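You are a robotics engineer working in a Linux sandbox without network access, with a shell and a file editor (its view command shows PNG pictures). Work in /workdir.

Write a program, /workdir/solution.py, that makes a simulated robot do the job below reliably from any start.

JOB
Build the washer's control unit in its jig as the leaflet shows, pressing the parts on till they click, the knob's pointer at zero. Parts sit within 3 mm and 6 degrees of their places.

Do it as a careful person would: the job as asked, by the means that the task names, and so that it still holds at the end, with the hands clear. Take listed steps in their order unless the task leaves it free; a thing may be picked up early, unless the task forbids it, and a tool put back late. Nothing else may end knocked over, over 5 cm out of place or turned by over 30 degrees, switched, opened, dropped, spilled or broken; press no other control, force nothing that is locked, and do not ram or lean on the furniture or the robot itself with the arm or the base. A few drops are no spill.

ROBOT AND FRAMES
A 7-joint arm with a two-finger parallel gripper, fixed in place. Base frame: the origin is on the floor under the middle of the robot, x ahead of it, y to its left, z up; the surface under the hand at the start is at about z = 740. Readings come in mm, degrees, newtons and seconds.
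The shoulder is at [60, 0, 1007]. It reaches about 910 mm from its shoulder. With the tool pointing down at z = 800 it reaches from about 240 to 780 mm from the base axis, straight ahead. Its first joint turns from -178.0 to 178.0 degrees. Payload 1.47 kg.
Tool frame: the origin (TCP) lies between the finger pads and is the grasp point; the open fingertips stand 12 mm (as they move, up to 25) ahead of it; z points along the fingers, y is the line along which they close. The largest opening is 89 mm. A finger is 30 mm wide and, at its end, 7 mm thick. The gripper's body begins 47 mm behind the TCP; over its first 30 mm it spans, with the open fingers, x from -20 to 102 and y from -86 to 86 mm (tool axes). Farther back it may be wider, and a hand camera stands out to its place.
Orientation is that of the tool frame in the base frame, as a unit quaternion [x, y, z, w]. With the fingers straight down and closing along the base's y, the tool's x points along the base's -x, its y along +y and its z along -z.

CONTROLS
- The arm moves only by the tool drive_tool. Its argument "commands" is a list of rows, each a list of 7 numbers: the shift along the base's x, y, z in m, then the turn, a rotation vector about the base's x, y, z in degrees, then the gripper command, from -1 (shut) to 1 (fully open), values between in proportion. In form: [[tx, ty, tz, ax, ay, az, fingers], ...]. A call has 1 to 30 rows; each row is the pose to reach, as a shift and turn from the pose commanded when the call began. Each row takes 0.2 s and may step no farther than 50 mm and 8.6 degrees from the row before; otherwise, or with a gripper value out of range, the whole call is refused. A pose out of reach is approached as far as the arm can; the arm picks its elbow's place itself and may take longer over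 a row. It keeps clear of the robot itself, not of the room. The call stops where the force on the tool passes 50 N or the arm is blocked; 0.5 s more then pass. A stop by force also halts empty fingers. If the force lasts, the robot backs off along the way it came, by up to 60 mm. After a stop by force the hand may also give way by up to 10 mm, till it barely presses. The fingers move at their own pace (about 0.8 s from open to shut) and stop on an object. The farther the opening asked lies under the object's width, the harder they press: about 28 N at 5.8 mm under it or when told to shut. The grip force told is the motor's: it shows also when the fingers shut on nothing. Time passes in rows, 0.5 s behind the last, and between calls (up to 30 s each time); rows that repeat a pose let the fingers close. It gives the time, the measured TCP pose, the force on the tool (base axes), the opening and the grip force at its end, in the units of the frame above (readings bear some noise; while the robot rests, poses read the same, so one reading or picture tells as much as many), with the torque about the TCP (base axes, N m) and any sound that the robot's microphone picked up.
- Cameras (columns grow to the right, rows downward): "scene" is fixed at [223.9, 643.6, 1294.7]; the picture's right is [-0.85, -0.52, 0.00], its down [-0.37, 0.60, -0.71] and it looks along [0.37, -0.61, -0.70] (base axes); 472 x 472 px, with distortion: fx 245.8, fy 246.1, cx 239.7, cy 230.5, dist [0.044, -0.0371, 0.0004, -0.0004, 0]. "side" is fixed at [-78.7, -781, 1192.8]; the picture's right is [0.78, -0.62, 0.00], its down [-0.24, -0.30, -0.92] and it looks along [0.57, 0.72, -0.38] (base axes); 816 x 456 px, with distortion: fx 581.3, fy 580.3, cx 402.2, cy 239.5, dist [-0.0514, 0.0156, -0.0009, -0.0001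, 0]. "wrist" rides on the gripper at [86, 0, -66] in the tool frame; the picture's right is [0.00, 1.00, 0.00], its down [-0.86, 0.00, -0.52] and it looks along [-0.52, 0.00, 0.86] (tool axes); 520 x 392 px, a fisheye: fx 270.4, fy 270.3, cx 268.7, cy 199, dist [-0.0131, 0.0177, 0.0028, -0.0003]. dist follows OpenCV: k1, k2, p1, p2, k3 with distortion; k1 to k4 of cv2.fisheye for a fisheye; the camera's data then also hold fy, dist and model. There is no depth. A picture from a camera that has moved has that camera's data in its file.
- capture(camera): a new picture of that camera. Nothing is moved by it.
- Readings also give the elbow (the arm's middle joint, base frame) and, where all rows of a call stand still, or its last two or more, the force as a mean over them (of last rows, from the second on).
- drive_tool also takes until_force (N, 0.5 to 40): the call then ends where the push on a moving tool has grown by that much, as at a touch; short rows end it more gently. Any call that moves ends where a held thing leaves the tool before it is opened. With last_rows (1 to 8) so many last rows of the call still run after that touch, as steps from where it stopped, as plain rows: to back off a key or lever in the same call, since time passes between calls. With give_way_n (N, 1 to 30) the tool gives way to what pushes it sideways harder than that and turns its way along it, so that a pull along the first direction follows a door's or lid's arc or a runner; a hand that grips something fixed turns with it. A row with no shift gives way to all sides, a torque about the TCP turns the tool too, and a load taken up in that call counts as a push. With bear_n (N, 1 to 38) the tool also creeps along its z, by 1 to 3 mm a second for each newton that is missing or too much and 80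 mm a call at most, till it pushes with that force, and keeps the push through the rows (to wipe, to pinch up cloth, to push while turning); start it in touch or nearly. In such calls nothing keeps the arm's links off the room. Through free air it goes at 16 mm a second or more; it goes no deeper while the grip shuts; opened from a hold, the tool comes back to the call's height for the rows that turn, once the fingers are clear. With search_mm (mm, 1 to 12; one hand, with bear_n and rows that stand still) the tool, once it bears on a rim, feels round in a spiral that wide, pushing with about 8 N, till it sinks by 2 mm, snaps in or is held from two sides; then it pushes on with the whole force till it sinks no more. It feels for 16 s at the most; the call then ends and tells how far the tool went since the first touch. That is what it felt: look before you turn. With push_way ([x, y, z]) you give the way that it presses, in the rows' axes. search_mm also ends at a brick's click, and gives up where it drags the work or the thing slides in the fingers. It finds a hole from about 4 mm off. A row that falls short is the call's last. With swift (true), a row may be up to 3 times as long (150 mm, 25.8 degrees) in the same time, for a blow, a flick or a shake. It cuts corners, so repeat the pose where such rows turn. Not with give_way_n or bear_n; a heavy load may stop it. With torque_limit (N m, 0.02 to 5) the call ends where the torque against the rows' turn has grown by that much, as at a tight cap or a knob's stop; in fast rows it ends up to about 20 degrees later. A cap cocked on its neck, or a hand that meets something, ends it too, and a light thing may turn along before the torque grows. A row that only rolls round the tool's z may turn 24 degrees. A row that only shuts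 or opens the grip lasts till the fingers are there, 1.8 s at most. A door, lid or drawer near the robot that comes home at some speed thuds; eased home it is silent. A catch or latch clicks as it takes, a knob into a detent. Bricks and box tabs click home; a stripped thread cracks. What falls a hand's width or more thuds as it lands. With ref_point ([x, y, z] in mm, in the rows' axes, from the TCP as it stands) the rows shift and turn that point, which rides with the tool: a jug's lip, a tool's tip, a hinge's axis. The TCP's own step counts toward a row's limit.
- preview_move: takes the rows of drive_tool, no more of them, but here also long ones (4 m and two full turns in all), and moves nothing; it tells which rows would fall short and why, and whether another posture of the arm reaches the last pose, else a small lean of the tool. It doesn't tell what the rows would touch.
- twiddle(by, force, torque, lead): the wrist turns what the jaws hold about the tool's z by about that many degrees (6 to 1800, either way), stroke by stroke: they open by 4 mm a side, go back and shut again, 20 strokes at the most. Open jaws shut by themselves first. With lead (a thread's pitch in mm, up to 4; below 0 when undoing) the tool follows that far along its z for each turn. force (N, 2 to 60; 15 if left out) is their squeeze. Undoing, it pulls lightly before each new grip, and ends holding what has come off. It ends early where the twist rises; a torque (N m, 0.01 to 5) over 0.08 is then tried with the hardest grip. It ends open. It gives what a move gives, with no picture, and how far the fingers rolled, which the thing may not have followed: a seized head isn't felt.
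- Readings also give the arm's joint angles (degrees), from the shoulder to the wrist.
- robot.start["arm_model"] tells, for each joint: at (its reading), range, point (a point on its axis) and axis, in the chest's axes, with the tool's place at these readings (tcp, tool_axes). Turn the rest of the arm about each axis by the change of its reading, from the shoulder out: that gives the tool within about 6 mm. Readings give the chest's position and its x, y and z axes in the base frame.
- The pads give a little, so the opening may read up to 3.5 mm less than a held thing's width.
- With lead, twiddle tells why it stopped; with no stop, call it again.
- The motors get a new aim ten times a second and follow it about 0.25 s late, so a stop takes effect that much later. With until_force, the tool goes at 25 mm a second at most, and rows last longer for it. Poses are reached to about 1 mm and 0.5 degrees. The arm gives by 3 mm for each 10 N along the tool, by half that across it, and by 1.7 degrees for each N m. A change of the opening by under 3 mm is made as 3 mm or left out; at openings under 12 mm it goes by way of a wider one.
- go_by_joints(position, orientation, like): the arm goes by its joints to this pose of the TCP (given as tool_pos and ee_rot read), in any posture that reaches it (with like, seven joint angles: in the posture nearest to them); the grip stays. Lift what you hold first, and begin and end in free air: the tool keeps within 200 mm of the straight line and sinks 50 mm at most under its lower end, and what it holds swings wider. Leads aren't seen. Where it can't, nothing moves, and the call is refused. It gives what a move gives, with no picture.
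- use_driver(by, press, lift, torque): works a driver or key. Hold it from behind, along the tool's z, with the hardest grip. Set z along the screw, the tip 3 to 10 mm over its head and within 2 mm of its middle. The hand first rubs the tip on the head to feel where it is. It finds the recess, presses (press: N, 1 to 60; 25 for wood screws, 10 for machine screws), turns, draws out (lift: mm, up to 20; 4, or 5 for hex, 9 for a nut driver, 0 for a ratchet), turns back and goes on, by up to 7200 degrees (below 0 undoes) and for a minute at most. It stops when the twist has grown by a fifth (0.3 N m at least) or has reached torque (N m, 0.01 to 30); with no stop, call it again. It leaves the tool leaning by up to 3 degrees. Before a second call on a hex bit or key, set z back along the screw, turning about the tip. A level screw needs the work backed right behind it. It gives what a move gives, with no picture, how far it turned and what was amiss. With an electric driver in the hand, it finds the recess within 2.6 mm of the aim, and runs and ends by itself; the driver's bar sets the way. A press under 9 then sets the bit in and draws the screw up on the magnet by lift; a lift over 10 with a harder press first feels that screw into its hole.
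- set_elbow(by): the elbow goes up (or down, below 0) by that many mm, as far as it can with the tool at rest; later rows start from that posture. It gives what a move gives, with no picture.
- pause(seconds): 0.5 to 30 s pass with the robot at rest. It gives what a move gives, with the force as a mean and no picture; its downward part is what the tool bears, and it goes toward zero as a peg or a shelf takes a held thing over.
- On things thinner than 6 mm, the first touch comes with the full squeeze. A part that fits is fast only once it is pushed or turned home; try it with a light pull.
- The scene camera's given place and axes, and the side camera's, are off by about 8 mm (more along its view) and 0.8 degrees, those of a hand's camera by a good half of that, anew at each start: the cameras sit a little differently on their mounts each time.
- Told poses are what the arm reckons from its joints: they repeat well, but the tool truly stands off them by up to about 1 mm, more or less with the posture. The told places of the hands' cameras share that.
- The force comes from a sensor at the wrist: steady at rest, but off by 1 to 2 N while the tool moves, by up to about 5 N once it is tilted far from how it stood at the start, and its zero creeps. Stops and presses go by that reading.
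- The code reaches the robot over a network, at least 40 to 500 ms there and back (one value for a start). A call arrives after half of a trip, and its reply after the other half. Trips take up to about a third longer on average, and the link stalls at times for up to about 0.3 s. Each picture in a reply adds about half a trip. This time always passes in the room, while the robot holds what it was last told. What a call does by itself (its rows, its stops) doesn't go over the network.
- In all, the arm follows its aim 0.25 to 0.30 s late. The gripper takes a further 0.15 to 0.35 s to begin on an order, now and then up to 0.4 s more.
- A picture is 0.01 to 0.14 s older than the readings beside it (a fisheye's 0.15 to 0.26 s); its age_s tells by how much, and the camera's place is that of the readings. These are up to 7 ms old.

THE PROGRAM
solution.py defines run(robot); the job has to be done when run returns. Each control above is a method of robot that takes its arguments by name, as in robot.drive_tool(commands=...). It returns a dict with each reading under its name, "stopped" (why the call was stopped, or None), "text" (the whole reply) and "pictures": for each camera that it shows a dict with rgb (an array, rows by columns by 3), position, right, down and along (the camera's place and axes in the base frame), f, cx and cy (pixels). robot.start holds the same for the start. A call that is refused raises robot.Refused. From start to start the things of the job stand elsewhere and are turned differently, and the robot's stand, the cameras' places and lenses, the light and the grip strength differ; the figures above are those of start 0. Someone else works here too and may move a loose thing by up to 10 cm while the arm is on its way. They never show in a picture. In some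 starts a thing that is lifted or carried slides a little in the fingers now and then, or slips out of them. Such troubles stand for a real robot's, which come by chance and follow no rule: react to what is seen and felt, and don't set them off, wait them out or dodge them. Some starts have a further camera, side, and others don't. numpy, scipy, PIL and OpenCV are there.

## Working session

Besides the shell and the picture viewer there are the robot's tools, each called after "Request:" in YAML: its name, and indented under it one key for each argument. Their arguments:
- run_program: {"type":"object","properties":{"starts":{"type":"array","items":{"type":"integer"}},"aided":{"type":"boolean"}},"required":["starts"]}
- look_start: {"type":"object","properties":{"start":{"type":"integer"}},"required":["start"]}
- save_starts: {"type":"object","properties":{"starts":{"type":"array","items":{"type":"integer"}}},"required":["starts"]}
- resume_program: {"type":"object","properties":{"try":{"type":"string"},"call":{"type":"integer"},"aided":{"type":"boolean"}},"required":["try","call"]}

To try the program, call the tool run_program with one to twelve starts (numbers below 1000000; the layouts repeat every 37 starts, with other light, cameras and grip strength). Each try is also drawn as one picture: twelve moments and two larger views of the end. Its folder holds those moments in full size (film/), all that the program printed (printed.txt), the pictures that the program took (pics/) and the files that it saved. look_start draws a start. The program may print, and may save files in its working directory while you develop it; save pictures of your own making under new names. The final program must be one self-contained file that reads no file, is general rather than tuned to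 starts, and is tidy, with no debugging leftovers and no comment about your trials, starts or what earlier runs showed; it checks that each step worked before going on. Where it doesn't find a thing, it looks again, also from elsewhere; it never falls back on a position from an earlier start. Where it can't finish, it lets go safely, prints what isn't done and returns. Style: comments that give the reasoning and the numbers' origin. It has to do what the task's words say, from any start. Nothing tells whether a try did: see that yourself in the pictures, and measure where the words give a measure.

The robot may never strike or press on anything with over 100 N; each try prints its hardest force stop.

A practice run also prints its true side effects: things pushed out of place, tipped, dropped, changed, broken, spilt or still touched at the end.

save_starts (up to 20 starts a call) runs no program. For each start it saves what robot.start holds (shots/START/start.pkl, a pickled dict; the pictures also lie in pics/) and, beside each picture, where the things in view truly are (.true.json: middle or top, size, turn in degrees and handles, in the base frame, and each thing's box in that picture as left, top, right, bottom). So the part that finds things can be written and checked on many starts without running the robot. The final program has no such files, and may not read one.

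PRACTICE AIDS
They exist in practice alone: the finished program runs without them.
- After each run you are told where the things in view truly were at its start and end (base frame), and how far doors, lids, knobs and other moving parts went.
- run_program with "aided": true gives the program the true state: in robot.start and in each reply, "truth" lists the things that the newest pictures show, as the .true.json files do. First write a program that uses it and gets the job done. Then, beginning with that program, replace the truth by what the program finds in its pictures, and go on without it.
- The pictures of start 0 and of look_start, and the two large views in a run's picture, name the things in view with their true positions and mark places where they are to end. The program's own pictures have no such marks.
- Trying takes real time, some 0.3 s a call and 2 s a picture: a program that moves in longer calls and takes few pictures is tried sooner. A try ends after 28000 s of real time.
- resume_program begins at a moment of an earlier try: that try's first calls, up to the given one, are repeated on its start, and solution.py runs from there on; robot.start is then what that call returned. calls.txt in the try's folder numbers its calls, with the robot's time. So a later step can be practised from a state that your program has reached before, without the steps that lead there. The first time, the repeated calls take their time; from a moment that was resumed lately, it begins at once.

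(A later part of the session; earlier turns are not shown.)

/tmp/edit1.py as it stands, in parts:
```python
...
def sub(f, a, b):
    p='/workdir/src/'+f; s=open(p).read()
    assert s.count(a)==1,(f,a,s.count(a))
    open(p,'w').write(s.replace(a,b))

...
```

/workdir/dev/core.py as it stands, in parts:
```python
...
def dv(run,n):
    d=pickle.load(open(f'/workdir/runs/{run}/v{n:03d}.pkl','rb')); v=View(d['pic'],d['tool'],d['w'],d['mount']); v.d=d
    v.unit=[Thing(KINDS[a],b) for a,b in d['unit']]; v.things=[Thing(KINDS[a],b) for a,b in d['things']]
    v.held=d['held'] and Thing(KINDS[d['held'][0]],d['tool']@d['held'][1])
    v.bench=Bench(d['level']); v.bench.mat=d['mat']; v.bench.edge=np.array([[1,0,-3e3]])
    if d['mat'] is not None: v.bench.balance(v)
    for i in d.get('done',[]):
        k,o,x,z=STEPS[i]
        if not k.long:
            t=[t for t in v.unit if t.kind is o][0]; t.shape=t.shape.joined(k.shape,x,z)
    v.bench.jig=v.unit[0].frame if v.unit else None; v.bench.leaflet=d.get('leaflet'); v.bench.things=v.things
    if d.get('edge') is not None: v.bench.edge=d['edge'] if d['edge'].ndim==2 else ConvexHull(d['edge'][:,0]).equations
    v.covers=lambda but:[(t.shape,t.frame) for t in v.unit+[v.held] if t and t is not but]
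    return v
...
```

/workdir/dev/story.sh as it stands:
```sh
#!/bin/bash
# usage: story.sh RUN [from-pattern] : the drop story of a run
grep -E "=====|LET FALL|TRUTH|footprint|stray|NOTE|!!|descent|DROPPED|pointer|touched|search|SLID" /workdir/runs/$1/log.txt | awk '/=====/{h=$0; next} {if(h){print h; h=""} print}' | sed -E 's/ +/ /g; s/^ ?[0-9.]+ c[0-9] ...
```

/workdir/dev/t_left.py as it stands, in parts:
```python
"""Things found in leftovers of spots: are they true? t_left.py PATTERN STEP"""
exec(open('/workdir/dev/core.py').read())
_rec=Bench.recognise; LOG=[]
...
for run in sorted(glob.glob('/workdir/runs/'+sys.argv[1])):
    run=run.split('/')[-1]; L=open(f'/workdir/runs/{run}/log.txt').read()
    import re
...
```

Request:
run_program:
  starts: [1,2,4,5,6,7,11,13]
  aided: true

```text
start 1: the program ran to its end; ended at 1719 s after 1058 calls; force stops 0; side effects: none; picture: runs/033_start1/film.png
truly, at the start (base frame, mm): unit housing middle [417.0, 480.0, 748.0], turned -76.0 degrees; circuit board middle [544.0, 502.0, 750.0], turned -95.0 degrees; purple capacitor middle [427.0, -155.0, 749.0], turned 51.0 degrees; selector switch middle [708.0, 24.0, 751.0], turned -35.0 degrees; display module middle [501.0, -254.0, 748.0], turned 98.0 degrees; buzzer middle [553.0, -300.0, 748.0], turned 17.0 degrees; relay middle [453.0, -361.0, 748.0], turned 141.0 degrees; relay middle [439.0, -116.0, 748.0], turned -21.0 degrees; relay middle [676.0, 117.0, 748.0], turned -138.0 degrees; fascia middle [744.0, 506.0, 753.0], turned -175.0 degrees; display bezel middle [397.0, -361.0, 744.0], turned 132.0 degrees; dial ring middle [435.0, 173.0, 744.0], turned -103.0 degrees; programme knob middle [808.0, -236.0, 752.0], turned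 -56.0 degrees; red button cap middle [692.0, -96.0, 746.0], turned 148.0 degrees; grey button cap middle [632.0, -79.0, 746.0], turned -95.0 degrees; grey button cap middle [517.0, -367.0, 746.0], turned 107.0 degrees
truly, at the end (base frame, mm): unit housing middle [555.0, 149.0, 759.0], turned -90.0 degrees; circuit board middle [555.0, 140.0, 767.0], turned -90.0 degrees; purple capacitor middle [556.0, 249.0, 768.0], turned -103.0 degrees; selector switch middle [555.0, 214.0, 777.0], turned -180.0 degrees; display module middle [555.0, 140.0, 768.0], turned -90.0 degrees; buzzer middle [555.0, 102.0, 767.0], turned -143.0 degrees; relay middle [554.0, 30.0, 768.0], turned -90.0 degrees; relay middle [555.0, 54.0, 768.0], turned 90.0 degrees; relay middle [555.0, 78.0, 768.0], turned -89.0 degrees; fascia middle [555.0, 140.0, 776.0], turned -90.0 degrees; display bezel middle [555.0, 140.0, 787.0], turned 90.0 degrees; dial ring middle [555.0, 214.0, 787.0], turned 141.0 degrees; programme knob middle [555.0, 214.0, 795.0], turned -90.0 degrees; red button cap middle [555.0, 254.0, 788.0], turned 148.0 degrees; grey button cap middle [555.0, 72.0, 788.0], turned 72.0 degrees; grey button cap middle [554.0, 50.0, 788.0], turned 90.0 degrees

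start 2: the program ran to its end; ended at 1718 s after 999 calls; force stops 0; side effects: none; picture: runs/033_start2/film.png
truly, at the start (base frame, mm): unit housing middle [81.0, 580.0, 748.0], turned -46.0 degrees; circuit board middle [170.0, 717.0, 750.0], turned -58.0 degrees; purple capacitor middle [244.0, 451.0, 749.0], turned 177.0 degrees; selector switch middle [588.0, 336.0, 751.0], turned -131.0 degrees; display module middle [577.0, 55.0, 748.0], turned -106.0 degrees; buzzer middle [308.0, 336.0, 748.0], turned -67.0 degrees; relay middle [490.0, 246.0, 748.0], turned 84.0 degrees; relay middle [305.0, 290.0, 748.0], turned -110.0 degrees; relay middle [347.0, 270.0, 748.0], turned 87.0 degrees; fascia middle [302.0, 758.0, 753.0], turned -34.0 degrees; display bezel middle [670.0, 327.0, 744.0], turned 98.0 degrees; dial ring middle [699.0, 244.0, 744.0], turned 109.0 degrees; programme knob middle [561.0, 219.0, 752.0], turned 27.0 degrees; red button cap middle [462.0, 567.0, 746.0], turned -176.0 degrees; grey button cap middle [575.0, 380.0, 746.0], turned -139.0 degrees; grey button cap middle [390.0, 347.0, 746.0], turned 74.0 degrees
truly, at the end (base frame, mm): unit housing middle [357.0, 497.0, 759.0], turned -45.0 degrees; circuit board middle [364.0, 491.0, 767.0], turned -45.0 degrees; purple capacitor middle [287.0, 568.0, 768.0], turned 131.0 degrees; selector switch middle [312.0, 543.0, 777.0], turned 135.0 degrees; display module middle [364.0, 491.0, 768.0], turned -44.0 degrees; buzzer middle [391.0, 464.0, 767.0], turned 23.0 degrees; relay middle [425.0, 430.0, 768.0], turned 136.0 degrees; relay middle [408.0, 447.0, 768.0], turned 135.0 degrees; relay middle [442.0, 413.0, 768.0], turned 135.0 degrees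; fascia middle [364.0, 491.0, 776.0], turned -45.0 degrees; display bezel middle [364.0, 491.0, 787.0], turned -45.0 degrees; dial ring middle [312.0, 543.0, 787.0], turned -49.0 degrees; programme knob middle [312.0, 543.0, 795.0], turned -45.0 degrees; red button cap middle [284.0, 571.0, 788.0], turned 78.0 degrees; grey button cap middle [428.0, 427.0, 788.0], turned -49.0 degrees; grey button cap middle [397.0, 458.0, 788.0], turned -8.0 degrees

start 4: the program ran to its end; ended at 1423 s after 793 calls; force stops 0; side effects: none; picture: runs/033_start4/film.png
truly, at the start (base frame, mm): unit housing middle [81.0, 597.0, 748.0], turned -29.0 degrees; circuit board middle [195.0, 641.0, 750.0], turned -48.0 degrees; purple capacitor middle [559.0, 179.0, 749.0], turned 157.0 degrees; selector switch middle [585.0, 129.0, 751.0], turned 39.0 degrees; display module middle [649.0, 46.0, 748.0], turned -57.0 degrees; buzzer middle [333.0, 309.0, 748.0], turned 38.0 degrees; relay middle [688.0, 405.0, 748.0], turned 19.0 degrees; relay middle [589.0, 505.0, 748.0], turned 118.0 degrees; relay middle [697.0, 295.0, 748.0], turned 12.0 degrees; fascia middle [296.0, 742.0, 753.0], turned 161.0 degrees; display bezel middle [502.0, 160.0, 744.0], turned 55.0 degrees; dial ring middle [476.0, 548.0, 744.0], turned 28.0 degrees; programme knob middle [734.0, 252.0, 752.0], turned -88.0 degrees; red button cap middle [583.0, 266.0, 746.0], turned -47.0 degrees; grey button cap middle [435.0, 590.0, 746.0], turned 100.0 degrees; grey button cap middle [417.0, 272.0, 746.0], turned 170.0 degrees
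truly, at the end (base frame, mm): unit housing middle [428.0, 427.0, 759.0], turned -45.0 degrees; circuit board middle [435.0, 419.0, 767.0], turned -45.0 degrees; purple capacitor middle [358.0, 496.0, 768.0], turned 97.0 degrees; selector switch middle [382.0, 472.0, 777.0], turned -45.0 degrees; display module middle [435.0, 419.0, 768.0], turned 135.0 degrees; buzzer middle [461.0, 392.0, 767.0], turned 158.0 degrees; relay middle [478.0, 375.0, 768.0], turned 134.0 degrees; relay middle [495.0, 359.0, 768.0], turned -45.0 degrees; relay middle [512.0, 342.0, 768.0], turned 135.0 degrees; fascia middle [435.0, 420.0, 776.0], turned -45.0 degrees; display bezel middle [435.0, 420.0, 787.0], turned 135.0 degrees; dial ring middle [382.0, 472.0, 787.0], turned -77.0 degrees; programme knob middle [382.0, 472.0, 795.0], turned -46.0 degrees; red button cap middle [354.0, 501.0, 788.0], turned -92.0 degrees; grey button cap middle [483.0, 372.0, 788.0], turned 148.0 degrees; grey button cap middle [467.0, 387.0, 788.0], turned 179.0 degrees

start 5: the program ran to its end; ended at 1678 s after 980 calls; force stops 0; side effects: none; picture: runs/033_start5/film.png
truly, at the start (base frame, mm): unit housing middle [114.0, 434.0, 748.0], turned 126.0 degrees; circuit board middle [147.0, 568.0, 750.0], turned -43.0 degrees; purple capacitor middle [493.0, 174.0, 749.0], turned -64.0 degrees; selector switch middle [534.0, 235.0, 751.0], turned 30.0 degrees; display module middle [711.0, 157.0, 748.0], turned -57.0 degrees; buzzer middle [516.0, 65.0, 748.0], turned 36.0 degrees; relay middle [257.0, 280.0, 748.0], turned -154.0 degrees; relay middle [667.0, 409.0, 748.0], turned -105.0 degrees; relay middle [496.0, 448.0, 748.0], turned 68.0 degrees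; fascia middle [264.0, 688.0, 753.0], turned 144.0 degrees; display bezel middle [387.0, 216.0, 744.0], turned -26.0 degrees; dial ring middle [554.0, -31.0, 744.0], turned 109.0 degrees; programme knob middle [693.0, 222.0, 752.0], turned -173.0 degrees; red button cap middle [697.0, 327.0, 746.0], turned -61.0 degrees; grey button cap middle [807.0, 222.0, 746.0], turned -158.0 degrees; grey button cap middle [576.0, 334.0, 746.0], turned -165.0 degrees
truly, at the end (base frame, mm): unit housing middle [393.0, 392.0, 759.0], turned -45.0 degrees; circuit board middle [401.0, 385.0, 767.0], turned -45.0 degrees; purple capacitor middle [324.0, 462.0, 768.0], turned -124.0 degrees; selector switch middle [349.0, 437.0, 777.0], turned 45.0 degrees; display module middle [401.0, 385.0, 768.0], turned -45.0 degrees; buzzer middle [428.0, 358.0, 767.0], turned 130.0 degrees; relay middle [462.0, 324.0, 768.0], turned -44.0 degrees; relay middle [479.0, 307.0, 768.0], turned -45.0 degrees; relay middle [445.0, 341.0, 768.0], turned 135.0 degrees; fascia middle [400.0, 385.0, 776.0], turned -45.0 degrees; display bezel middle [400.0, 385.0, 787.0], turned -45.0 degrees; dial ring middle [348.0, 438.0, 787.0], turned 152.0 degrees; programme knob middle [349.0, 437.0, 795.0], turned -45.0 degrees; red button cap middle [320.0, 466.0, 788.0], turned 101.0 degrees; grey button cap middle [464.0, 322.0, 788.0], turned -125.0 degrees; grey button cap middle [433.0, 353.0, 788.0], turned 11.0 degrees

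start 6: the program ran to its end; ended at 1678 s after 1011 calls; force stops 0; side effects: wj start on the floor; picture: runs/033_start6/film.png
truly, at the start (base frame, mm): unit housing middle [84.0, 478.0, 748.0], turned -41.0 degrees; circuit board middle [117.0, 636.0, 750.0], turned 143.0 degrees; purple capacitor middle [427.0, 454.0, 749.0], turned -83.0 degrees; selector switch middle [313.0, 248.0, 751.0], turned 49.0 degrees; display module middle [590.0, 41.0, 748.0], turned 50.0 degrees; buzzer middle [347.0, 200.0, 748.0], turned -168.0 degrees; relay middle [404.0, 174.0, 748.0], turned 152.0 degrees; relay middle [709.0, 375.0, 748.0], turned -87.0 degrees; relay middle [633.0, 160.0, 748.0], turned -93.0 degrees; fascia middle [439.0, 571.0, 753.0], turned 143.0 degrees; display bezel middle [579.0, 185.0, 744.0], turned -132.0 degrees; dial ring middle [742.0, 303.0, 744.0], turned -2.0 degrees; programme knob middle [468.0, 182.0, 752.0], turned -150.0 degrees; red button cap middle [624.0, 461.0, 746.0], turned 173.0 degrees; grey button cap middle [657.0, 316.0, 746.0], turned -147.0 degrees; grey button cap middle [527.0, 93.0, 746.0], turned 21.0 degrees
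truly, at the end (base frame, mm): unit housing middle [392.0, 392.0, 759.0], turned -45.0 degrees; circuit board middle [399.0, 385.0, 767.0], turned -45.0 degrees; purple capacitor middle [322.0, 462.0, 768.0], turned -123.0 degrees; selector switch middle [347.0, 437.0, 777.0], turned 45.0 degrees; display module middle [399.0, 385.0, 768.0], turned -45.0 degrees; buzzer middle [426.0, 358.0, 767.0], turned -47.0 degrees; relay middle [443.0, 341.0, 768.0], turned -45.0 degrees; relay middle [460.0, 324.0, 768.0], turned 135.0 degrees; relay middle [477.0, 307.0, 768.0], turned 136.0 degrees; fascia middle [399.0, 385.0, 776.0], turned -45.0 degrees; display bezel middle [399.0, 385.0, 787.0], turned -45.0 degrees; dial ring middle [347.0, 437.0, 787.0], turned 98.0 degrees; programme knob middle [347.0, 437.0, 795.0], turned -46.0 degrees; red button cap middle [318.0, 466.0, 788.0], turned 30.0 degrees; grey button cap middle [463.0, 322.0, 788.0], turned -55.0 degrees; grey button cap middle [447.0, 337.0, 788.0], turned 141.0 degrees
Stopped: no green cap was found. Not fitted: green cap

start 7: the program ran to its end; ended at 1515 s after 901 calls; force stops 0; side effects: none; picture: runs/033_start7/film.png
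truly, at the start (base frame, mm): unit housing middle [118.0, 399.0, 748.0], turned -51.0 degrees; circuit board middle [131.0, 562.0, 750.0], turned -45.0 degrees; purple capacitor middle [444.0, 60.0, 749.0], turned -125.0 degrees; selector switch middle [311.0, 234.0, 751.0], turned -37.0 degrees; display module middle [506.0, 123.0, 748.0], turned -24.0 degrees; buzzer middle [689.0, 89.0, 748.0], turned 34.0 degrees; relay middle [798.0, 245.0, 748.0], turned -127.0 degrees; relay middle [256.0, 178.0, 748.0], turned 105.0 degrees; relay middle [493.0, -25.0, 748.0], turned 94.0 degrees; fascia middle [296.0, 718.0, 753.0], turned -109.0 degrees; display bezel middle [382.0, 156.0, 744.0], turned -25.0 degrees; dial ring middle [498.0, 422.0, 744.0], turned 62.0 degrees; programme knob middle [648.0, 158.0, 752.0], turned 49.0 degrees; red button cap middle [641.0, 222.0, 746.0], turned 61.0 degrees; grey button cap middle [526.0, 40.0, 746.0], turned 48.0 degrees; grey button cap middle [669.0, 284.0, 746.0], turned -69.0 degrees
truly, at the end (base frame, mm): unit housing middle [358.0, 357.0, 759.0], turned -45.0 degrees; circuit board middle [365.0, 350.0, 767.0], turned -45.0 degrees; purple capacitor middle [289.0, 427.0, 768.0], turned 107.0 degrees; selector switch middle [313.0, 402.0, 777.0], turned 135.0 degrees; display module middle [365.0, 350.0, 768.0], turned -45.0 degrees; buzzer middle [392.0, 323.0, 767.0], turned 169.0 degrees; relay middle [443.0, 272.0, 768.0], turned -45.0 degrees; relay middle [409.0, 306.0, 768.0], turned -45.0 degrees; relay middle [426.0, 289.0, 768.0], turned -45.0 degrees; fascia middle [365.0, 350.0, 776.0], turned -45.0 degrees; display bezel middle [365.0, 350.0, 787.0], turned -45.0 degrees; dial ring middle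 [313.0, 402.0, 787.0], turned 17.0 degrees; programme knob middle [313.0, 402.0, 795.0], turned -45.0 degrees; red button cap middle [285.0, 431.0, 788.0], turned 107.0 degrees; grey button cap middle [413.0, 302.0, 788.0], turned -176.0 degrees; grey button cap middle [398.0, 317.0, 788.0], turned 35.0 degrees

start 11: the program ran to its end; ended at 1639 s after 895 calls; force stops 0; side effects: none; picture: runs/033_start11/film.png
truly, at the start (base frame, mm): unit housing middle [147.0, 505.0, 748.0], turned -28.0 degrees; circuit board middle [116.0, 722.0, 750.0], turned -52.0 degrees; purple capacitor middle [666.0, 531.0, 749.0], turned -91.0 degrees; selector switch middle [722.0, 82.0, 751.0], turned 8.0 degrees; display module middle [580.0, 202.0, 748.0], turned 157.0 degrees; buzzer middle [521.0, 115.0, 748.0], turned -148.0 degrees; relay middle [547.0, 324.0, 748.0], turned 104.0 degrees; relay middle [482.0, 503.0, 748.0], turned -44.0 degrees; relay middle [312.0, 397.0, 748.0], turned 53.0 degrees; fascia middle [236.0, 788.0, 753.0], turned 116.0 degrees; display bezel middle [453.0, 294.0, 744.0], turned 155.0 degrees; dial ring middle [786.0, 332.0, 744.0], turned 29.0 degrees; programme knob middle [572.0, 513.0, 752.0], turned -90.0 degrees; red button cap middle [598.0, 314.0, 746.0], turned 38.0 degrees; grey button cap middle [385.0, 370.0, 746.0], turned -178.0 degrees; grey button cap middle [608.0, 456.0, 746.0], turned 88.0 degrees
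truly, at the end (base frame, mm): unit housing middle [357.0, 498.0, 759.0], turned -45.0 degrees; circuit board middle [364.0, 491.0, 767.0], turned -45.0 degrees; purple capacitor middle [287.0, 568.0, 768.0], turned 113.0 degrees; selector switch middle [312.0, 543.0, 777.0], turned -45.0 degrees; display module middle [364.0, 491.0, 768.0], turned -45.0 degrees; buzzer middle [391.0, 464.0, 767.0], turned -12.0 degrees; relay middle [425.0, 430.0, 768.0], turned -45.0 degrees; relay middle [442.0, 413.0, 768.0], turned 134.0 degrees; relay middle [408.0, 447.0, 768.0], turned 135.0 degrees; fascia middle [364.0, 491.0, 776.0], turned -45.0 degrees; display bezel middle [364.0, 491.0, 787.0], turned 135.0 degrees; dial ring middle [312.0, 543.0, 787.0], turned -140.0 degrees; programme knob middle [312.0, 543.0, 795.0], turned -46.0 degrees; red button cap middle [284.0, 571.0, 788.0], turned -37.0 degrees; grey button cap middle [412.0, 442.0, 788.0], turned 7.0 degrees; grey button cap middle [428.0, 427.0, 788.0], turned 52.0 degrees

start 13: the program ran to its end; ended at 1673 s after 1050 calls; force stops 0; side effects: wj delay on the floor; picture: runs/033_start13/film.png
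truly, at the start (base frame, mm): unit housing middle [58.0, 547.0, 748.0], turned -50.0 degrees; circuit board middle [164.0, 620.0, 750.0], turned 152.0 degrees; purple capacitor middle [351.0, 188.0, 749.0], turned -100.0 degrees; selector switch middle [651.0, 156.0, 751.0], turned -93.0 degrees; display module middle [712.0, 51.0, 748.0], turned 54.0 degrees; buzzer middle [423.0, 100.0, 748.0], turned -39.0 degrees; relay middle [497.0, 159.0, 748.0], turned 24.0 degrees; relay middle [356.0, 324.0, 748.0], turned -137.0 degrees; relay middle [589.0, 372.0, 748.0], turned 140.0 degrees; fascia middle [195.0, 785.0, 753.0], turned 140.0 degrees; display bezel middle [834.0, 117.0, 744.0], turned 53.0 degrees; dial ring middle [819.0, 357.0, 744.0], turned -27.0 degrees; programme knob middle [544.0, 258.0, 752.0], turned -167.0 degrees; red button cap middle [460.0, 501.0, 746.0], turned -6.0 degrees; grey button cap middle [752.0, 150.0, 746.0], turned 73.0 degrees; grey button cap middle [643.0, 27.0, 746.0], turned 92.0 degrees
truly, at the end (base frame, mm): unit housing middle [393.0, 393.0, 759.0], turned -45.0 degrees; circuit board middle [400.0, 386.0, 767.0], turned -45.0 degrees; purple capacitor middle [323.0, 463.0, 768.0], turned 124.0 degrees; selector switch middle [348.0, 438.0, 777.0], turned -135.0 degrees; display module middle [400.0, 386.0, 768.0], turned 136.0 degrees; buzzer middle [427.0, 359.0, 767.0], turned 97.0 degrees; relay middle [478.0, 308.0, 768.0], turned 135.0 degrees; relay middle [444.0, 342.0, 768.0], turned -45.0 degrees; relay middle [461.0, 325.0, 768.0], turned 136.0 degrees; fascia middle [400.0, 386.0, 776.0], turned -45.0 degrees; display bezel middle [400.0, 386.0, 787.0], turned -44.0 degrees; dial ring middle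 [347.0, 438.0, 787.0], turned -87.0 degrees; programme knob middle [348.0, 438.0, 795.0], turned -44.0 degrees; red button cap middle [319.0, 466.0, 788.0], turned -51.0 degrees; grey button cap middle [448.0, 338.0, 788.0], turned 58.0 degrees; grey button cap middle [432.0, 353.0, 788.0], turned -148.0 degrees
Stopped: no grey cap was found. Not fitted: grey cap, green cap
```

```bash
cd /workdir; grep -c 'LET FALL' runs/033*/log.txt; for r in 6 13; do dev/story.sh 033_start$r 150 | tail -22; echo; done; for r in runs/033*; do echo $r; grep -E 'NOTE|descent|!!' $r/log.txt | grep -v 'REFUSED' | cut -c1-110 | head -12; done
```

```text
runs/033_start1/log.txt:6
runs/033_start11/log.txt:3
runs/033_start13/log.txt:3
runs/033_start2/log.txt:7
runs/033_start4/log.txt:4
runs/033_start5/log.txt:5
runs/033_start6/log.txt:5
runs/033_start7/log.txt:5
!! stopped in row 19: the held thing left the tool; the commanded pose is now the measured one [] 0.0
v117 DROPPED [502.05 424. 815.81] [45.21 99.71 75.8 ]
!! None ['heard: thud'] 88.4
v121 footprint ([-56.29 -40.01 12. ] 34)
v121 stray <grey cap [331.5 396.7] 0 b=1.00> (<fish yaw -225 lean 0/0>) [ 0. 0. 1. 740.01]
v143 ===== grey cap 90
v148 LET FALL 1
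v148 TRUTH grey button cap [90.35 47.27 13.99] yaw 6.90 tilt 0
v148 TRUTH grey button cap [67.64 0.64 47.99] yaw -174.10 tilt 0
v148 DROPPED [448.66 308.86 844.21] [ 88.68 -19.53 104.2 ]
v152 footprint ([90.96 44.68 12. ] 87)
v152 stray <grey cap [495.6 352.7] 0 b=1.00> (<fish yaw -225 lean 0/0>) [ 0. 0. 1. 740.01]
v160 ===== green cap 112
v161 LET FALL 0
v161 DROPPED [477.9 306.47 844.31] [111.08 -0.59 104.3 ]
v165 footprint ([112.49 0.06 50. ] 101)
v165 stray <green cap [479.4 305.9] 0 b=1.00> (<fish yaw -225 lean 0/0>) [ 0. 0. 1. 778.01]
v170 DROPPED [406.8 235.22 814.41] [ 111.01 -101.24 74.4 ]
!! None ['heard: thud, thud'] 88.7
v174 footprint None
v174 stray None () None
v207 NOTE Traceback (most recent call last):

v134 stray None () None
v142 ===== display bezel 0
!! stopped in row 7: the held thing left the tool; the commanded pose is now the measured one [] 0.0
v144 DROPPED [584.94 105.28 829.35] [328.66 -68.17 88.85]
v148 footprint None
v148 stray None () None
v156 ===== programme knob -74
v157 LET FALL 1
v157 TRUTH programme knob [-73.72 72.95 11.5 ] yaw -1.18 tilt 0
v157 DROPPED [351.11 442.48 851.9 ] [-74.89 6.2 111.4 ]
v161 footprint None
v161 stray None () None
v169 pointer 0.34 0.69
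v173 ===== grey cap 46
!! stopped in row 18: the held thing left the tool; the commanded pose is now the measured one ['heard: thud'] 0.0
v176 DROPPED [505.17 226.86 831.2 ] [186.37 -38.15 90.7 ]
!! None ['heard: thud'] 0.0
v180 footprint None
v180 stray None () None
v197 ===== grey cap 90
v208 !! REFUSED it found no way there; nothing moved [ 190.84 -306.63 986.75] [-66.88 -39.59 0. 151.88 -0.04 53.71 0.14] [-36.6 -8.6 -1.2 148.2 1.2 -2
v230 NOTE Traceback (most recent call last):

runs/033_start1
 150.1 c95 !! the held thing left the tool; the commanded pose is now the measured one ['heard: thud'] 0.0
 318.2 c197 !! stopped in row 4: the held thing left the tool; the commanded pose is now the measured one [] 0
 922.1 c557 !! stopped in row 12: the held thing left the tool; the commanded pose is now the measured one [] 
runs/033_start11
 507.2 c273 !! stopped in row 3: it sank and bears again, or is held from two sides; the commanded pose is now
1173.2 c643 v129 NOTE bad grip
runs/033_start13
 183.9 c118 !! stopped in row 6: the held thing left the tool; the commanded pose is now the measured one [] 0
1034.5 c624 !! stopped in row 19: the held thing left the tool; the commanded pose is now the measured one [] 
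1153.2 c694 !! stopped in row 7: the held thing left the tool; the commanded pose is now the measured one [] 0
1406.2 c851 !! stopped in row 18: the held thing left the tool; the commanded pose is now the measured one ['h
1407.3 c852 !! None ['heard: thud'] 0.0
1673.4 c1049 v230 NOTE Traceback (most recent call last):
runs/033_start2
 359.5 c210 !! stopped in row 3: it sank and bears again, or is held from two sides; the commanded pose is now
 399.5 c233 !! stopped in row 3: it sank and bears again, or is held from two sides; the commanded pose is now
 804.5 c463 !! stopped in row 30: the held thing left the tool; the commanded pose is now the measured one [] 
runs/033_start4
runs/033_start5
 553.9 c330 !! stopped in row 3: it sank and bears again, or is held from two sides; the commanded pose is now
1276.5 c751 !! stopped in row 16: the held thing left the tool; the commanded pose is now the measured one [] 
runs/033_start6
1064.9 c623 !! stopped in row 19: the held thing left the tool; the commanded pose is now the measured one [] 
1072.3 c627 !! None ['heard: thud'] 88.4
1562.2 c901 !! None ['heard: thud, thud'] 88.7
1678.1 c1011 v207 NOTE Traceback (most recent call last):
runs/033_start7
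 675.5 c411 !! stopped in row 3: it sank and bears again, or is held from two sides; the commanded pose is now
```

```bash
cd /workdir && grep -n -B6 -A8 '1064.9 c623 !!' runs/033_start6/log.txt | cut -c1-170; sed -n 619,631p runs/033_start6/calls.txt; echo; grep -n -B8 -A5 'v170 DROPPED' runs/033_start6/log.txt | cut -c1-170;  sed -n 893,903p runs/033_start6/calls.txt; grep -n -B5 -A5 '1406.2 c851 !!' runs/033_start13/log.txt | cut -c1-170; grep -B3 -A3 "150.1 c95 !!" runs/033_start1/log.txt | cut -c1-170
```

```text
230-1036.0 c607 v114 unloaded [-0.54 -0.52  0.  ] [ 0.21 -0.09  0.11] (1.40 1.30 0.80) True 13.60
231-1049.9 c616 v116 base fascia ([-0.6  -0.37] 0.07 0.73) ([-0.46 -0.49] 0.21 0.66)
232-1049.9 c616 v116 inspected ([-0.79  0.14] 0.00 0.63) ([0.24 0.3 ] 0.00 0.63)
233-1049.9 c616 v116 ===== grey cap 46
234-1054.8 c619 v117 seen grey cap <grey cap [559.7 343.1] 0 b=0.61> (<seat yaw -135 lean 0/0> None)
235-1060.8 c622 v117 gripped 13.90 14.10 27.90 [-0.22 -0.08 -0.41]
236:1064.9 c623 !! stopped in row 19: the held thing left the tool; the commanded pose is now the measured one [] 0.0
237-1064.9 c623 v117 DROPPED [502.05 424.   815.81] [45.21 99.71 75.8 ]
238-1072.3 c627 !! None ['heard: thud'] 88.4
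239-1074.9 c631 v119 looked round (<grey cap [526.3  93.4] 0 b=0.60> <grey cap [656.1 316.8] 0 b=0.51>)
240-1084.6 c637 v121 footprint ([-56.29 -40.01  12.  ] 34)
241-1084.6 c637 v121 stray <grey cap [331.5 396.7] 0 b=1.00> (<fish yaw -225 lean 0/0>) [  0.     0.     1.   740.01]
242-1096.4 c642 v121 gripped 11.90 16.98 27.90 [-0.39 -0.13  0.18]
243-1097.9 c643 v121 centred [-0.39 -0.13  0.18] [ 0.   -0.    0.07] (-0.10 -0.20 0.60) 11.90
244-1110.2 c647 v121 laid [ 0.76  0.35 -4.2 ] (0.10 -0.10 0.50) 11.90
619 1054.9 s capture
620 1057.0 s drive_tool
621 1059.3 s drive_tool
622 1060.8 s drive_tool
623 1064.9 s drive_tool
624 1066.2 s drive_tool
625 1067.5 s drive_tool
626 1070.0 s go_by_joints
627 1072.3 s drive_tool
628 1072.4 s capture
629 1073.9 s go_by_joints
630 1074.9 s drive_tool
631 1075.1 s capture

303-1492.4 c865 v165 footprint ([112.49   0.06  50.  ] 101)
304-1492.4 c865 v165 stray <green cap [479.4 305.9] 0 b=1.00> (<fish yaw -225 lean 0/0>) [  0.     0.     1.   778.01]
305-1505.2 c870 v165 gripped 13.60 15.59 28.30 [-0.09  0.35  0.54]
306-1506.6 c871 v165 centred [-0.09  0.35  0.54] [0.04 0.11 0.02] (-0.10 -0.30 0.50) 13.60
307-1515.5 c874 v165 laid [-0.29  0.62 -3.5 ] (0.00 -0.10 0.50) 13.60
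308-1535.3 c889 v169 examined 3 <green cap [518.7 225.2] 0 b=0.72>
309-1542.6 c893 v170 seen green cap <green cap [518.5 225.2] 0 b=0.71> (<seat yaw -195 lean 0/0> None)
310-1548.5 c896 v170 gripped 13.60 14.10 27.80 [0.37 0.37 0.19]
311:1555.0 c897 v170 DROPPED [406.8  235.22 814.41] [ 111.01 -101.24   74.4 ]
312-1562.2 c901 !! None ['heard: thud, thud'] 88.7
313-1564.8 c905 v172 looked round ()
314-1574.4 c911 v174 footprint None
315-1574.4 c911 v174 stray None () None
316-1610.4 c945 v185 stock 0 ()
893 1542.8 s capture
894 1544.7 s drive_tool
895 1547.0 s drive_tool
896 1548.5 s drive_tool
897 1555.0 s drive_tool
898 1556.2 s drive_tool
899 1557.5 s drive_tool
900 1560.3 s go_by_joints
901 1562.2 s drive_tool
902 1562.3 s capture
903 1563.8 s go_by_joints
287-1374.6 c835 v174 gripped 14.00 14.10 27.40 [ 0.02 -0.01  0.42]
288-1385.0 c838 v174 laid [ 0.73  0.13 -0.1 ] (-0.20 0.90 1.00) 14.00
289-1391.7 c844 v175 seen grey cap <grey cap [574.  167.5] 0 b=0.60> (<seat yaw -180 lean 0/0> None)
290-1396.5 c847 v176 seen grey cap <grey cap [574.3 167.3] 0 b=0.56> (<seat yaw -180 lean 0/0> None)
291-1402.2 c850 v176 gripped 14.00 14.10 27.80 [-0.05 -0.53 -0.41]
292:1406.2 c851 !! stopped in row 18: the held thing left the tool; the commanded pose is now the measured one ['heard: thud'] 0.0
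293-1406.2 c851 v176 DROPPED [505.17 226.86 831.2 ] [186.37 -38.15  90.7 ]
294-1407.3 c852 !! None ['heard: thud'] 0.0
295-1415.0 c859 v178 looked round (<grey cap [751.6 150.3] 0 b=0.58> <grey cap [644.6  27.6] 0 b=0.62>)
296-1424.3 c865 v180 footprint None
297-1424.3 c865 v180 stray None () None
 143.8 c92 v23 gripped 22.00 22 28.30 [-0.3   0.55 -0.65]
 143.8 c93 v23    truth in tool circuit board [ 0.37 -0.1   0.29] -0.70 0
 143.8 c93 v24 held [-0.02 -0.22 -0.21] [ 0.   -0.29  0.22] 0.71
 150.1 c95 !! the held thing left the tool; the commanded pose is now the measured one ['heard: thud'] 0.0
 150.1 c95 v24 DROPPED [436.38 396.53 868.17] [-257.55 -117.51  127.95]
 179.2 c114 v30 stray <circuit board [436.9 405.8] 88 b=0.81> () [  0.     0.     1.   740.21]
 185.3 c117 v31 refitted <circuit board [436.5 405.5] 88 b=0.73> 0.73
```

```bash
cd /workdir && cat dev/t_drops.py; for f in runs/0{15,16,18,24,25,26,28,30,33}_*/log.txt; do awk -v f=$f '/held thing left|DROPPED/{t=$1} /thud/{ if(t) printf "%s dt=%.1f %s\n", f, $1-t, $NF }' $f; done
```

```text
import re,glob,numpy as np,pickle
vec=lambda s:np.array(s.replace('[',' ').split(),float)
n=0;rows=[]
for run in sorted(glob.glob('/workdir/runs/0[12]*')):
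    if run.split('/')[-1][:3] not in ('018','022','024','025','026'): continue
    L=open(run+'/log.txt').read().splitlines(); n+=1; part=''; calls=open(run+'/calls.txt').read().splitlines()
    for i,l in enumerate(L):
        if '=====' in l: part=l.split('===== ')[1]
        if 'DROPPED' in l:
            m=re.findall(r'\[(.*?)\]',l)
            if len(m)<2: continue
            p,j=vec(m[0]),vec(m[1]); g=[x for x in L[:i] if 'gripped' in x][-1]; c=int(re.search(r' c(\d+)',l).group(1))
            nxt=[x for x in L[i:] if (' seen ' in x or 'examined' in x) and '<' in x][:1]
            d=np.linalg.norm(vec(re.search(r'\[(.*?)\]',nxt[0]).group(1))-p[:2]) if nxt else -1
            kind=[x.split()[-1][:5] for x in calls if x.startswith(f'{c}:')]
            rows.append((part[:6],int(abs(j[0])<150 and abs(j[1])<57),kind[0] if kind else '?',round(float(l.split()[0])-float(g.split()[0])),round(d),'LYING' in nxt[0] if nxt else None,'!!' in L[i-1]))
print(n,'runs',len(rows),'drops')
for k in sorted({r[0] for r in rows}): print(k,' '.join(f"[{'JIG ' if r[1] else ''}{r[2]} {r[3]}s {r[4]}mm{' L' if r[5] else ''}]" for r in rows if r[0]==k))
runs/015_start2/log.txt dt=0.0 0.0
runs/015_start2/log.txt dt=0.0 0.0
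runs/015_start5/log.txt dt=0.0 48.2
runs/016_start1/log.txt dt=0.0 0.0
runs/018_start0/log.txt dt=0.0 0.0
runs/018_start0/log.txt dt=0.0 0.0
runs/018_start13/log.txt dt=3.8 88.9
runs/024_start75/log.txt dt=0.0 0.0
runs/024_start75/log.txt dt=0.0 0.0
runs/024_start80/log.txt dt=0.0 18.9
runs/025_start86/log.txt dt=0.0 0.0
runs/025_start93/log.txt dt=0.0 0.0
runs/025_start93/log.txt dt=0.0 0.0
runs/025_start93/log.txt dt=0.0 0.0
runs/025_start93/log.txt dt=6.1 88.8
runs/025_start96/log.txt dt=0.0 34.8
runs/025_start96/log.txt dt=0.0 0.0
runs/025_start96/log.txt dt=0.0 0.0
runs/025_start96/log.txt dt=0.0 0.0
runs/026_start100/log.txt dt=0.0 0.0
runs/026_start100/log.txt dt=0.0 39.5
runs/026_start111/log.txt dt=0.0 0.0
runs/026_start112/log.txt dt=0.0 0.0
runs/026_start112/log.txt dt=0.0 0.0
runs/026_start98/log.txt dt=0.0 0.0
runs/026_start98/log.txt dt=5.8 88.7
runs/028_start114/log.txt dt=6.8 88.4
runs/028_start114/log.txt dt=0.0 48.4
runs/028_start116/log.txt dt=0.0 0.0
runs/028_start116/log.txt dt=6.0 88.8
runs/028_start116/log.txt dt=0.0 0.0
runs/028_start119/log.txt dt=0.0 0.0
runs/028_start124/log.txt dt=0.0 0.0
runs/028_start124/log.txt dt=0.0 0.0
runs/028_start124/log.txt dt=0.0 0.0
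runs/033_start1/log.txt dt=0.0 0.0
runs/033_start13/log.txt dt=0.0 0.0
runs/033_start13/log.txt dt=1.1 0.0
runs/033_start6/log.txt dt=7.4 88.4
runs/033_start6/log.txt dt=7.2 88.7
```

```bash
cd /workdir && cat > tmp/a.py <<'E'
exec(open('dev/core.py').read())
import re
for run in ('018_start13','025_start93','026_start98','028_start114','028_start116','033_start6'):
    L=open(f'runs/{run}/log.txt').read().splitlines()
    for i,l in enumerate(L):
        if 'thud' in l and float(l.split()[-1])>80:
            d=[x for x in L[:i] if 'DROPPED' in x][-1]; part=[x for x in L[:i] if '=====' in x][-1].split('===== ')[1]
            n=int(re.search(r' v(\d+)',d).group(1)); 
            v=pickle.load(open(f'runs/{run}/v{n+1:03d}.pkl','rb')); v0=pickle.load(open(f'runs/{run}/v{n:03d}.pkl','rb'))
            f=lambda v:[(t['centre'],t['tilt']) for t in (v['truth']['things'] if isinstance(v['truth'],dict) else v['truth']) if part.split()[0] in t['name']]
            v2=pickle.load(open(f'runs/{run}/v{n+2:03d}.pkl','rb'))
            print(run,part,'|',re.sub(r'\s+',' ',d)[:70],'\n   look tool',v['tool'][:3,3],'\n   then',f(v),'\n   next',f(v2))
E
timeout 100 python3 tmp/a.py
```

```text
018_start13 green cap 112 |  768.6 c493 v85 DROPPED [477.74 307.28 869.02] [[399.3 386. 740.5]] 
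   look tool [448.9 285.7 972.4] 
   then [] 
   next []
025_start93 green cap 112 | 1360.3 c782 v168 DROPPED [ 540.97 -283.73 868.12] [374.06 85.67 128.1  
   look tool [ 389.7 -194.2  971.9] 
   then [] 
   next []
026_start98 grey cap 68 |  846.8 c530 v102 DROPPED [412.68 301.39 868.7 ] [ 68.81 0.08 128.6 ] 
   look tool [318.8 215.7 980.1] 
   then [([397.0, 317.0, 788.0], 0), ([227.0, 55.0, 53.0], 86)] 
   next [([397.0, 317.0, 788.0], 0), ([227.0, 55.0, 53.0], 86)]
028_start114 display module 0 |  415.2 c224 v43 DROPPED [671.52 152.71 856.21] [-11.94 116.53 116.3 ] 
   look tool [505.8 107.4 972.8] 
   then [([441.0, 131.0, 748.0], 180), ([448.0, -130.0, 744.0], 0)] 
   next [([441.0, 131.0, 748.0], 180), ([448.0, -130.0, 744.0], 0)]
028_start116 grey cap 46 |  890.3 c562 v106 DROPPED [503.63 423.07 868.3 ] [ 46.16 100.92 128.5 ] 
   look tool [376.7 301.7 983. ] 
   then [([807.0, 222.0, 746.0], 0), ([199.0, 116.0, 52.0], 180)] 
   next [([807.0, 222.0, 746.0], 0), ([199.0, 116.0, 52.0], 180)]
033_start6 grey cap 46 | 1064.9 c623 v117 DROPPED [502.05 424. 815.81] [45.21 99.71 75.8 ] 
   look tool [375.4 306.1 976.4] 
   then [([657.0, 316.0, 746.0], 0), ([527.0, 93.0, 746.0], 0)] 
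   next [([657.0, 316.0, 746.0], 0), ([527.0, 93.0, 746.0], 0)]
033_start6 green cap 112 | 1555.0 c897 v170 DROPPED [406.8 235.22 814.41] [ 111.01 -101.24 74.4 ] 
   look tool [332.8 188.5 993.5] 
   then [] 
   next []
```

```bash
cd /workdir; for r in 028_start114 025_start93 026_start98 028_start116 018_start13; do echo $r; grep -B4 -A1 -E "thud.* 88\.[0-9]$" runs/$r/log.txt | cut -c1-160; done; cat runs/028_start114/printed.txt | head
```

```text
028_start114
 394.2 c215 v43 stray <display module [573.8 138. ] 0 b=1.00> (<fish yaw -270 lean 0/0>) [  0.     0.     1.   750.91]
 404.2 c220 v43 gripped 27.50 32.05 28.30 [-0.01 -0.42 -0.37]
 405.8 c221 v43 centred [-0.01 -0.42 -0.37] [-0.16 -0.   -0.15] (-0.60 0.00 0.50) 27.50
 415.2 c224 v43 DROPPED [671.52 152.71 856.21] [-11.94 116.53 116.3 ]
 422.0 c227 !! None ['heard: thud'] 88.4
 425.6 c231 v45 looked round (<display module [441.1 130.1] -13 LYING b=0.84>)
025_start93
1346.6 c775 v167 ===== green cap 112
1352.5 c778 v168 seen green cap <green cap [ 540.8 -283.6] 0 b=0.73> (<seat yaw 75 lean 0/0> None)
1358.5 c781 v168 gripped 13.50 14.10 27.30 [-0.13  0.05 -0.3 ]
1360.3 c782 v168 DROPPED [ 540.97 -283.73  868.12] [374.06  85.67 128.1 ]
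1366.4 c785 !! None ['heard: thud'] 88.8
1369.5 c789 v170 looked round (<green cap [ 598.3 -290.5] -63 LYING b=0.82>)
026_start98
 831.5 c522 v101 ===== grey cap 68
 836.5 c525 v102 seen grey cap <grey cap [638.4 156.6] 0 b=0.59> (<seat yaw -165 lean 0/0> None)
 842.2 c528 v102 gripped 13.60 14.10 27.60 [ 0.31 -0.13  0.48]
 846.8 c530 v102 DROPPED [412.68 301.39 868.7 ] [ 68.81   0.08 128.6 ]
 852.6 c533 !! None ['heard: thud, thud, thud, thud'] 88.7
 855.3 c537 v104 looked round (<grey cap [635.2 -37.9] 0 b=0.52>)
028_start116
 876.1 c554 v105 ===== grey cap 46
 880.6 c557 v106 seen grey cap <grey cap [575.5 332.6] 0 b=0.55> (<seat yaw -135 lean 0/0> None)
 886.2 c560 v106 gripped 13.70 14.10 28.00 [-0.1   0.2   0.38]
 890.3 c562 v106 DROPPED [503.63 423.07 868.3 ] [ 46.16 100.92 128.5 ]
 896.3 c565 !! None ['heard: thud, thud'] 88.8
 898.8 c569 v108 looked round (<grey cap [807.8 219.9] 0 b=0.58> <grey cap [759.7  82.5] 0 b=0.49>)
018_start13
 759.5 c488 v85 seen green cap <green cap [633.3 396. ] 0 b=0.68> (<seat yaw -45 lean 0/0> None)
 764.9 c491 v85 gripped 13.50 14.10 28.10 [0.15 0.02 0.5 ]
 768.6 c493 v85 DROPPED [477.74 307.28 869.02] [[399.3 386.  740.5]]
 770.7 c494 !! the held thing left the tool; the commanded pose is now the measured one [] 0.0
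 774.5 c496 !! None ['heard: thud'] 88.9
 774.5 c497 v86 looked round (<green cap [635.3 168.7] 0 b=0.75>)
```

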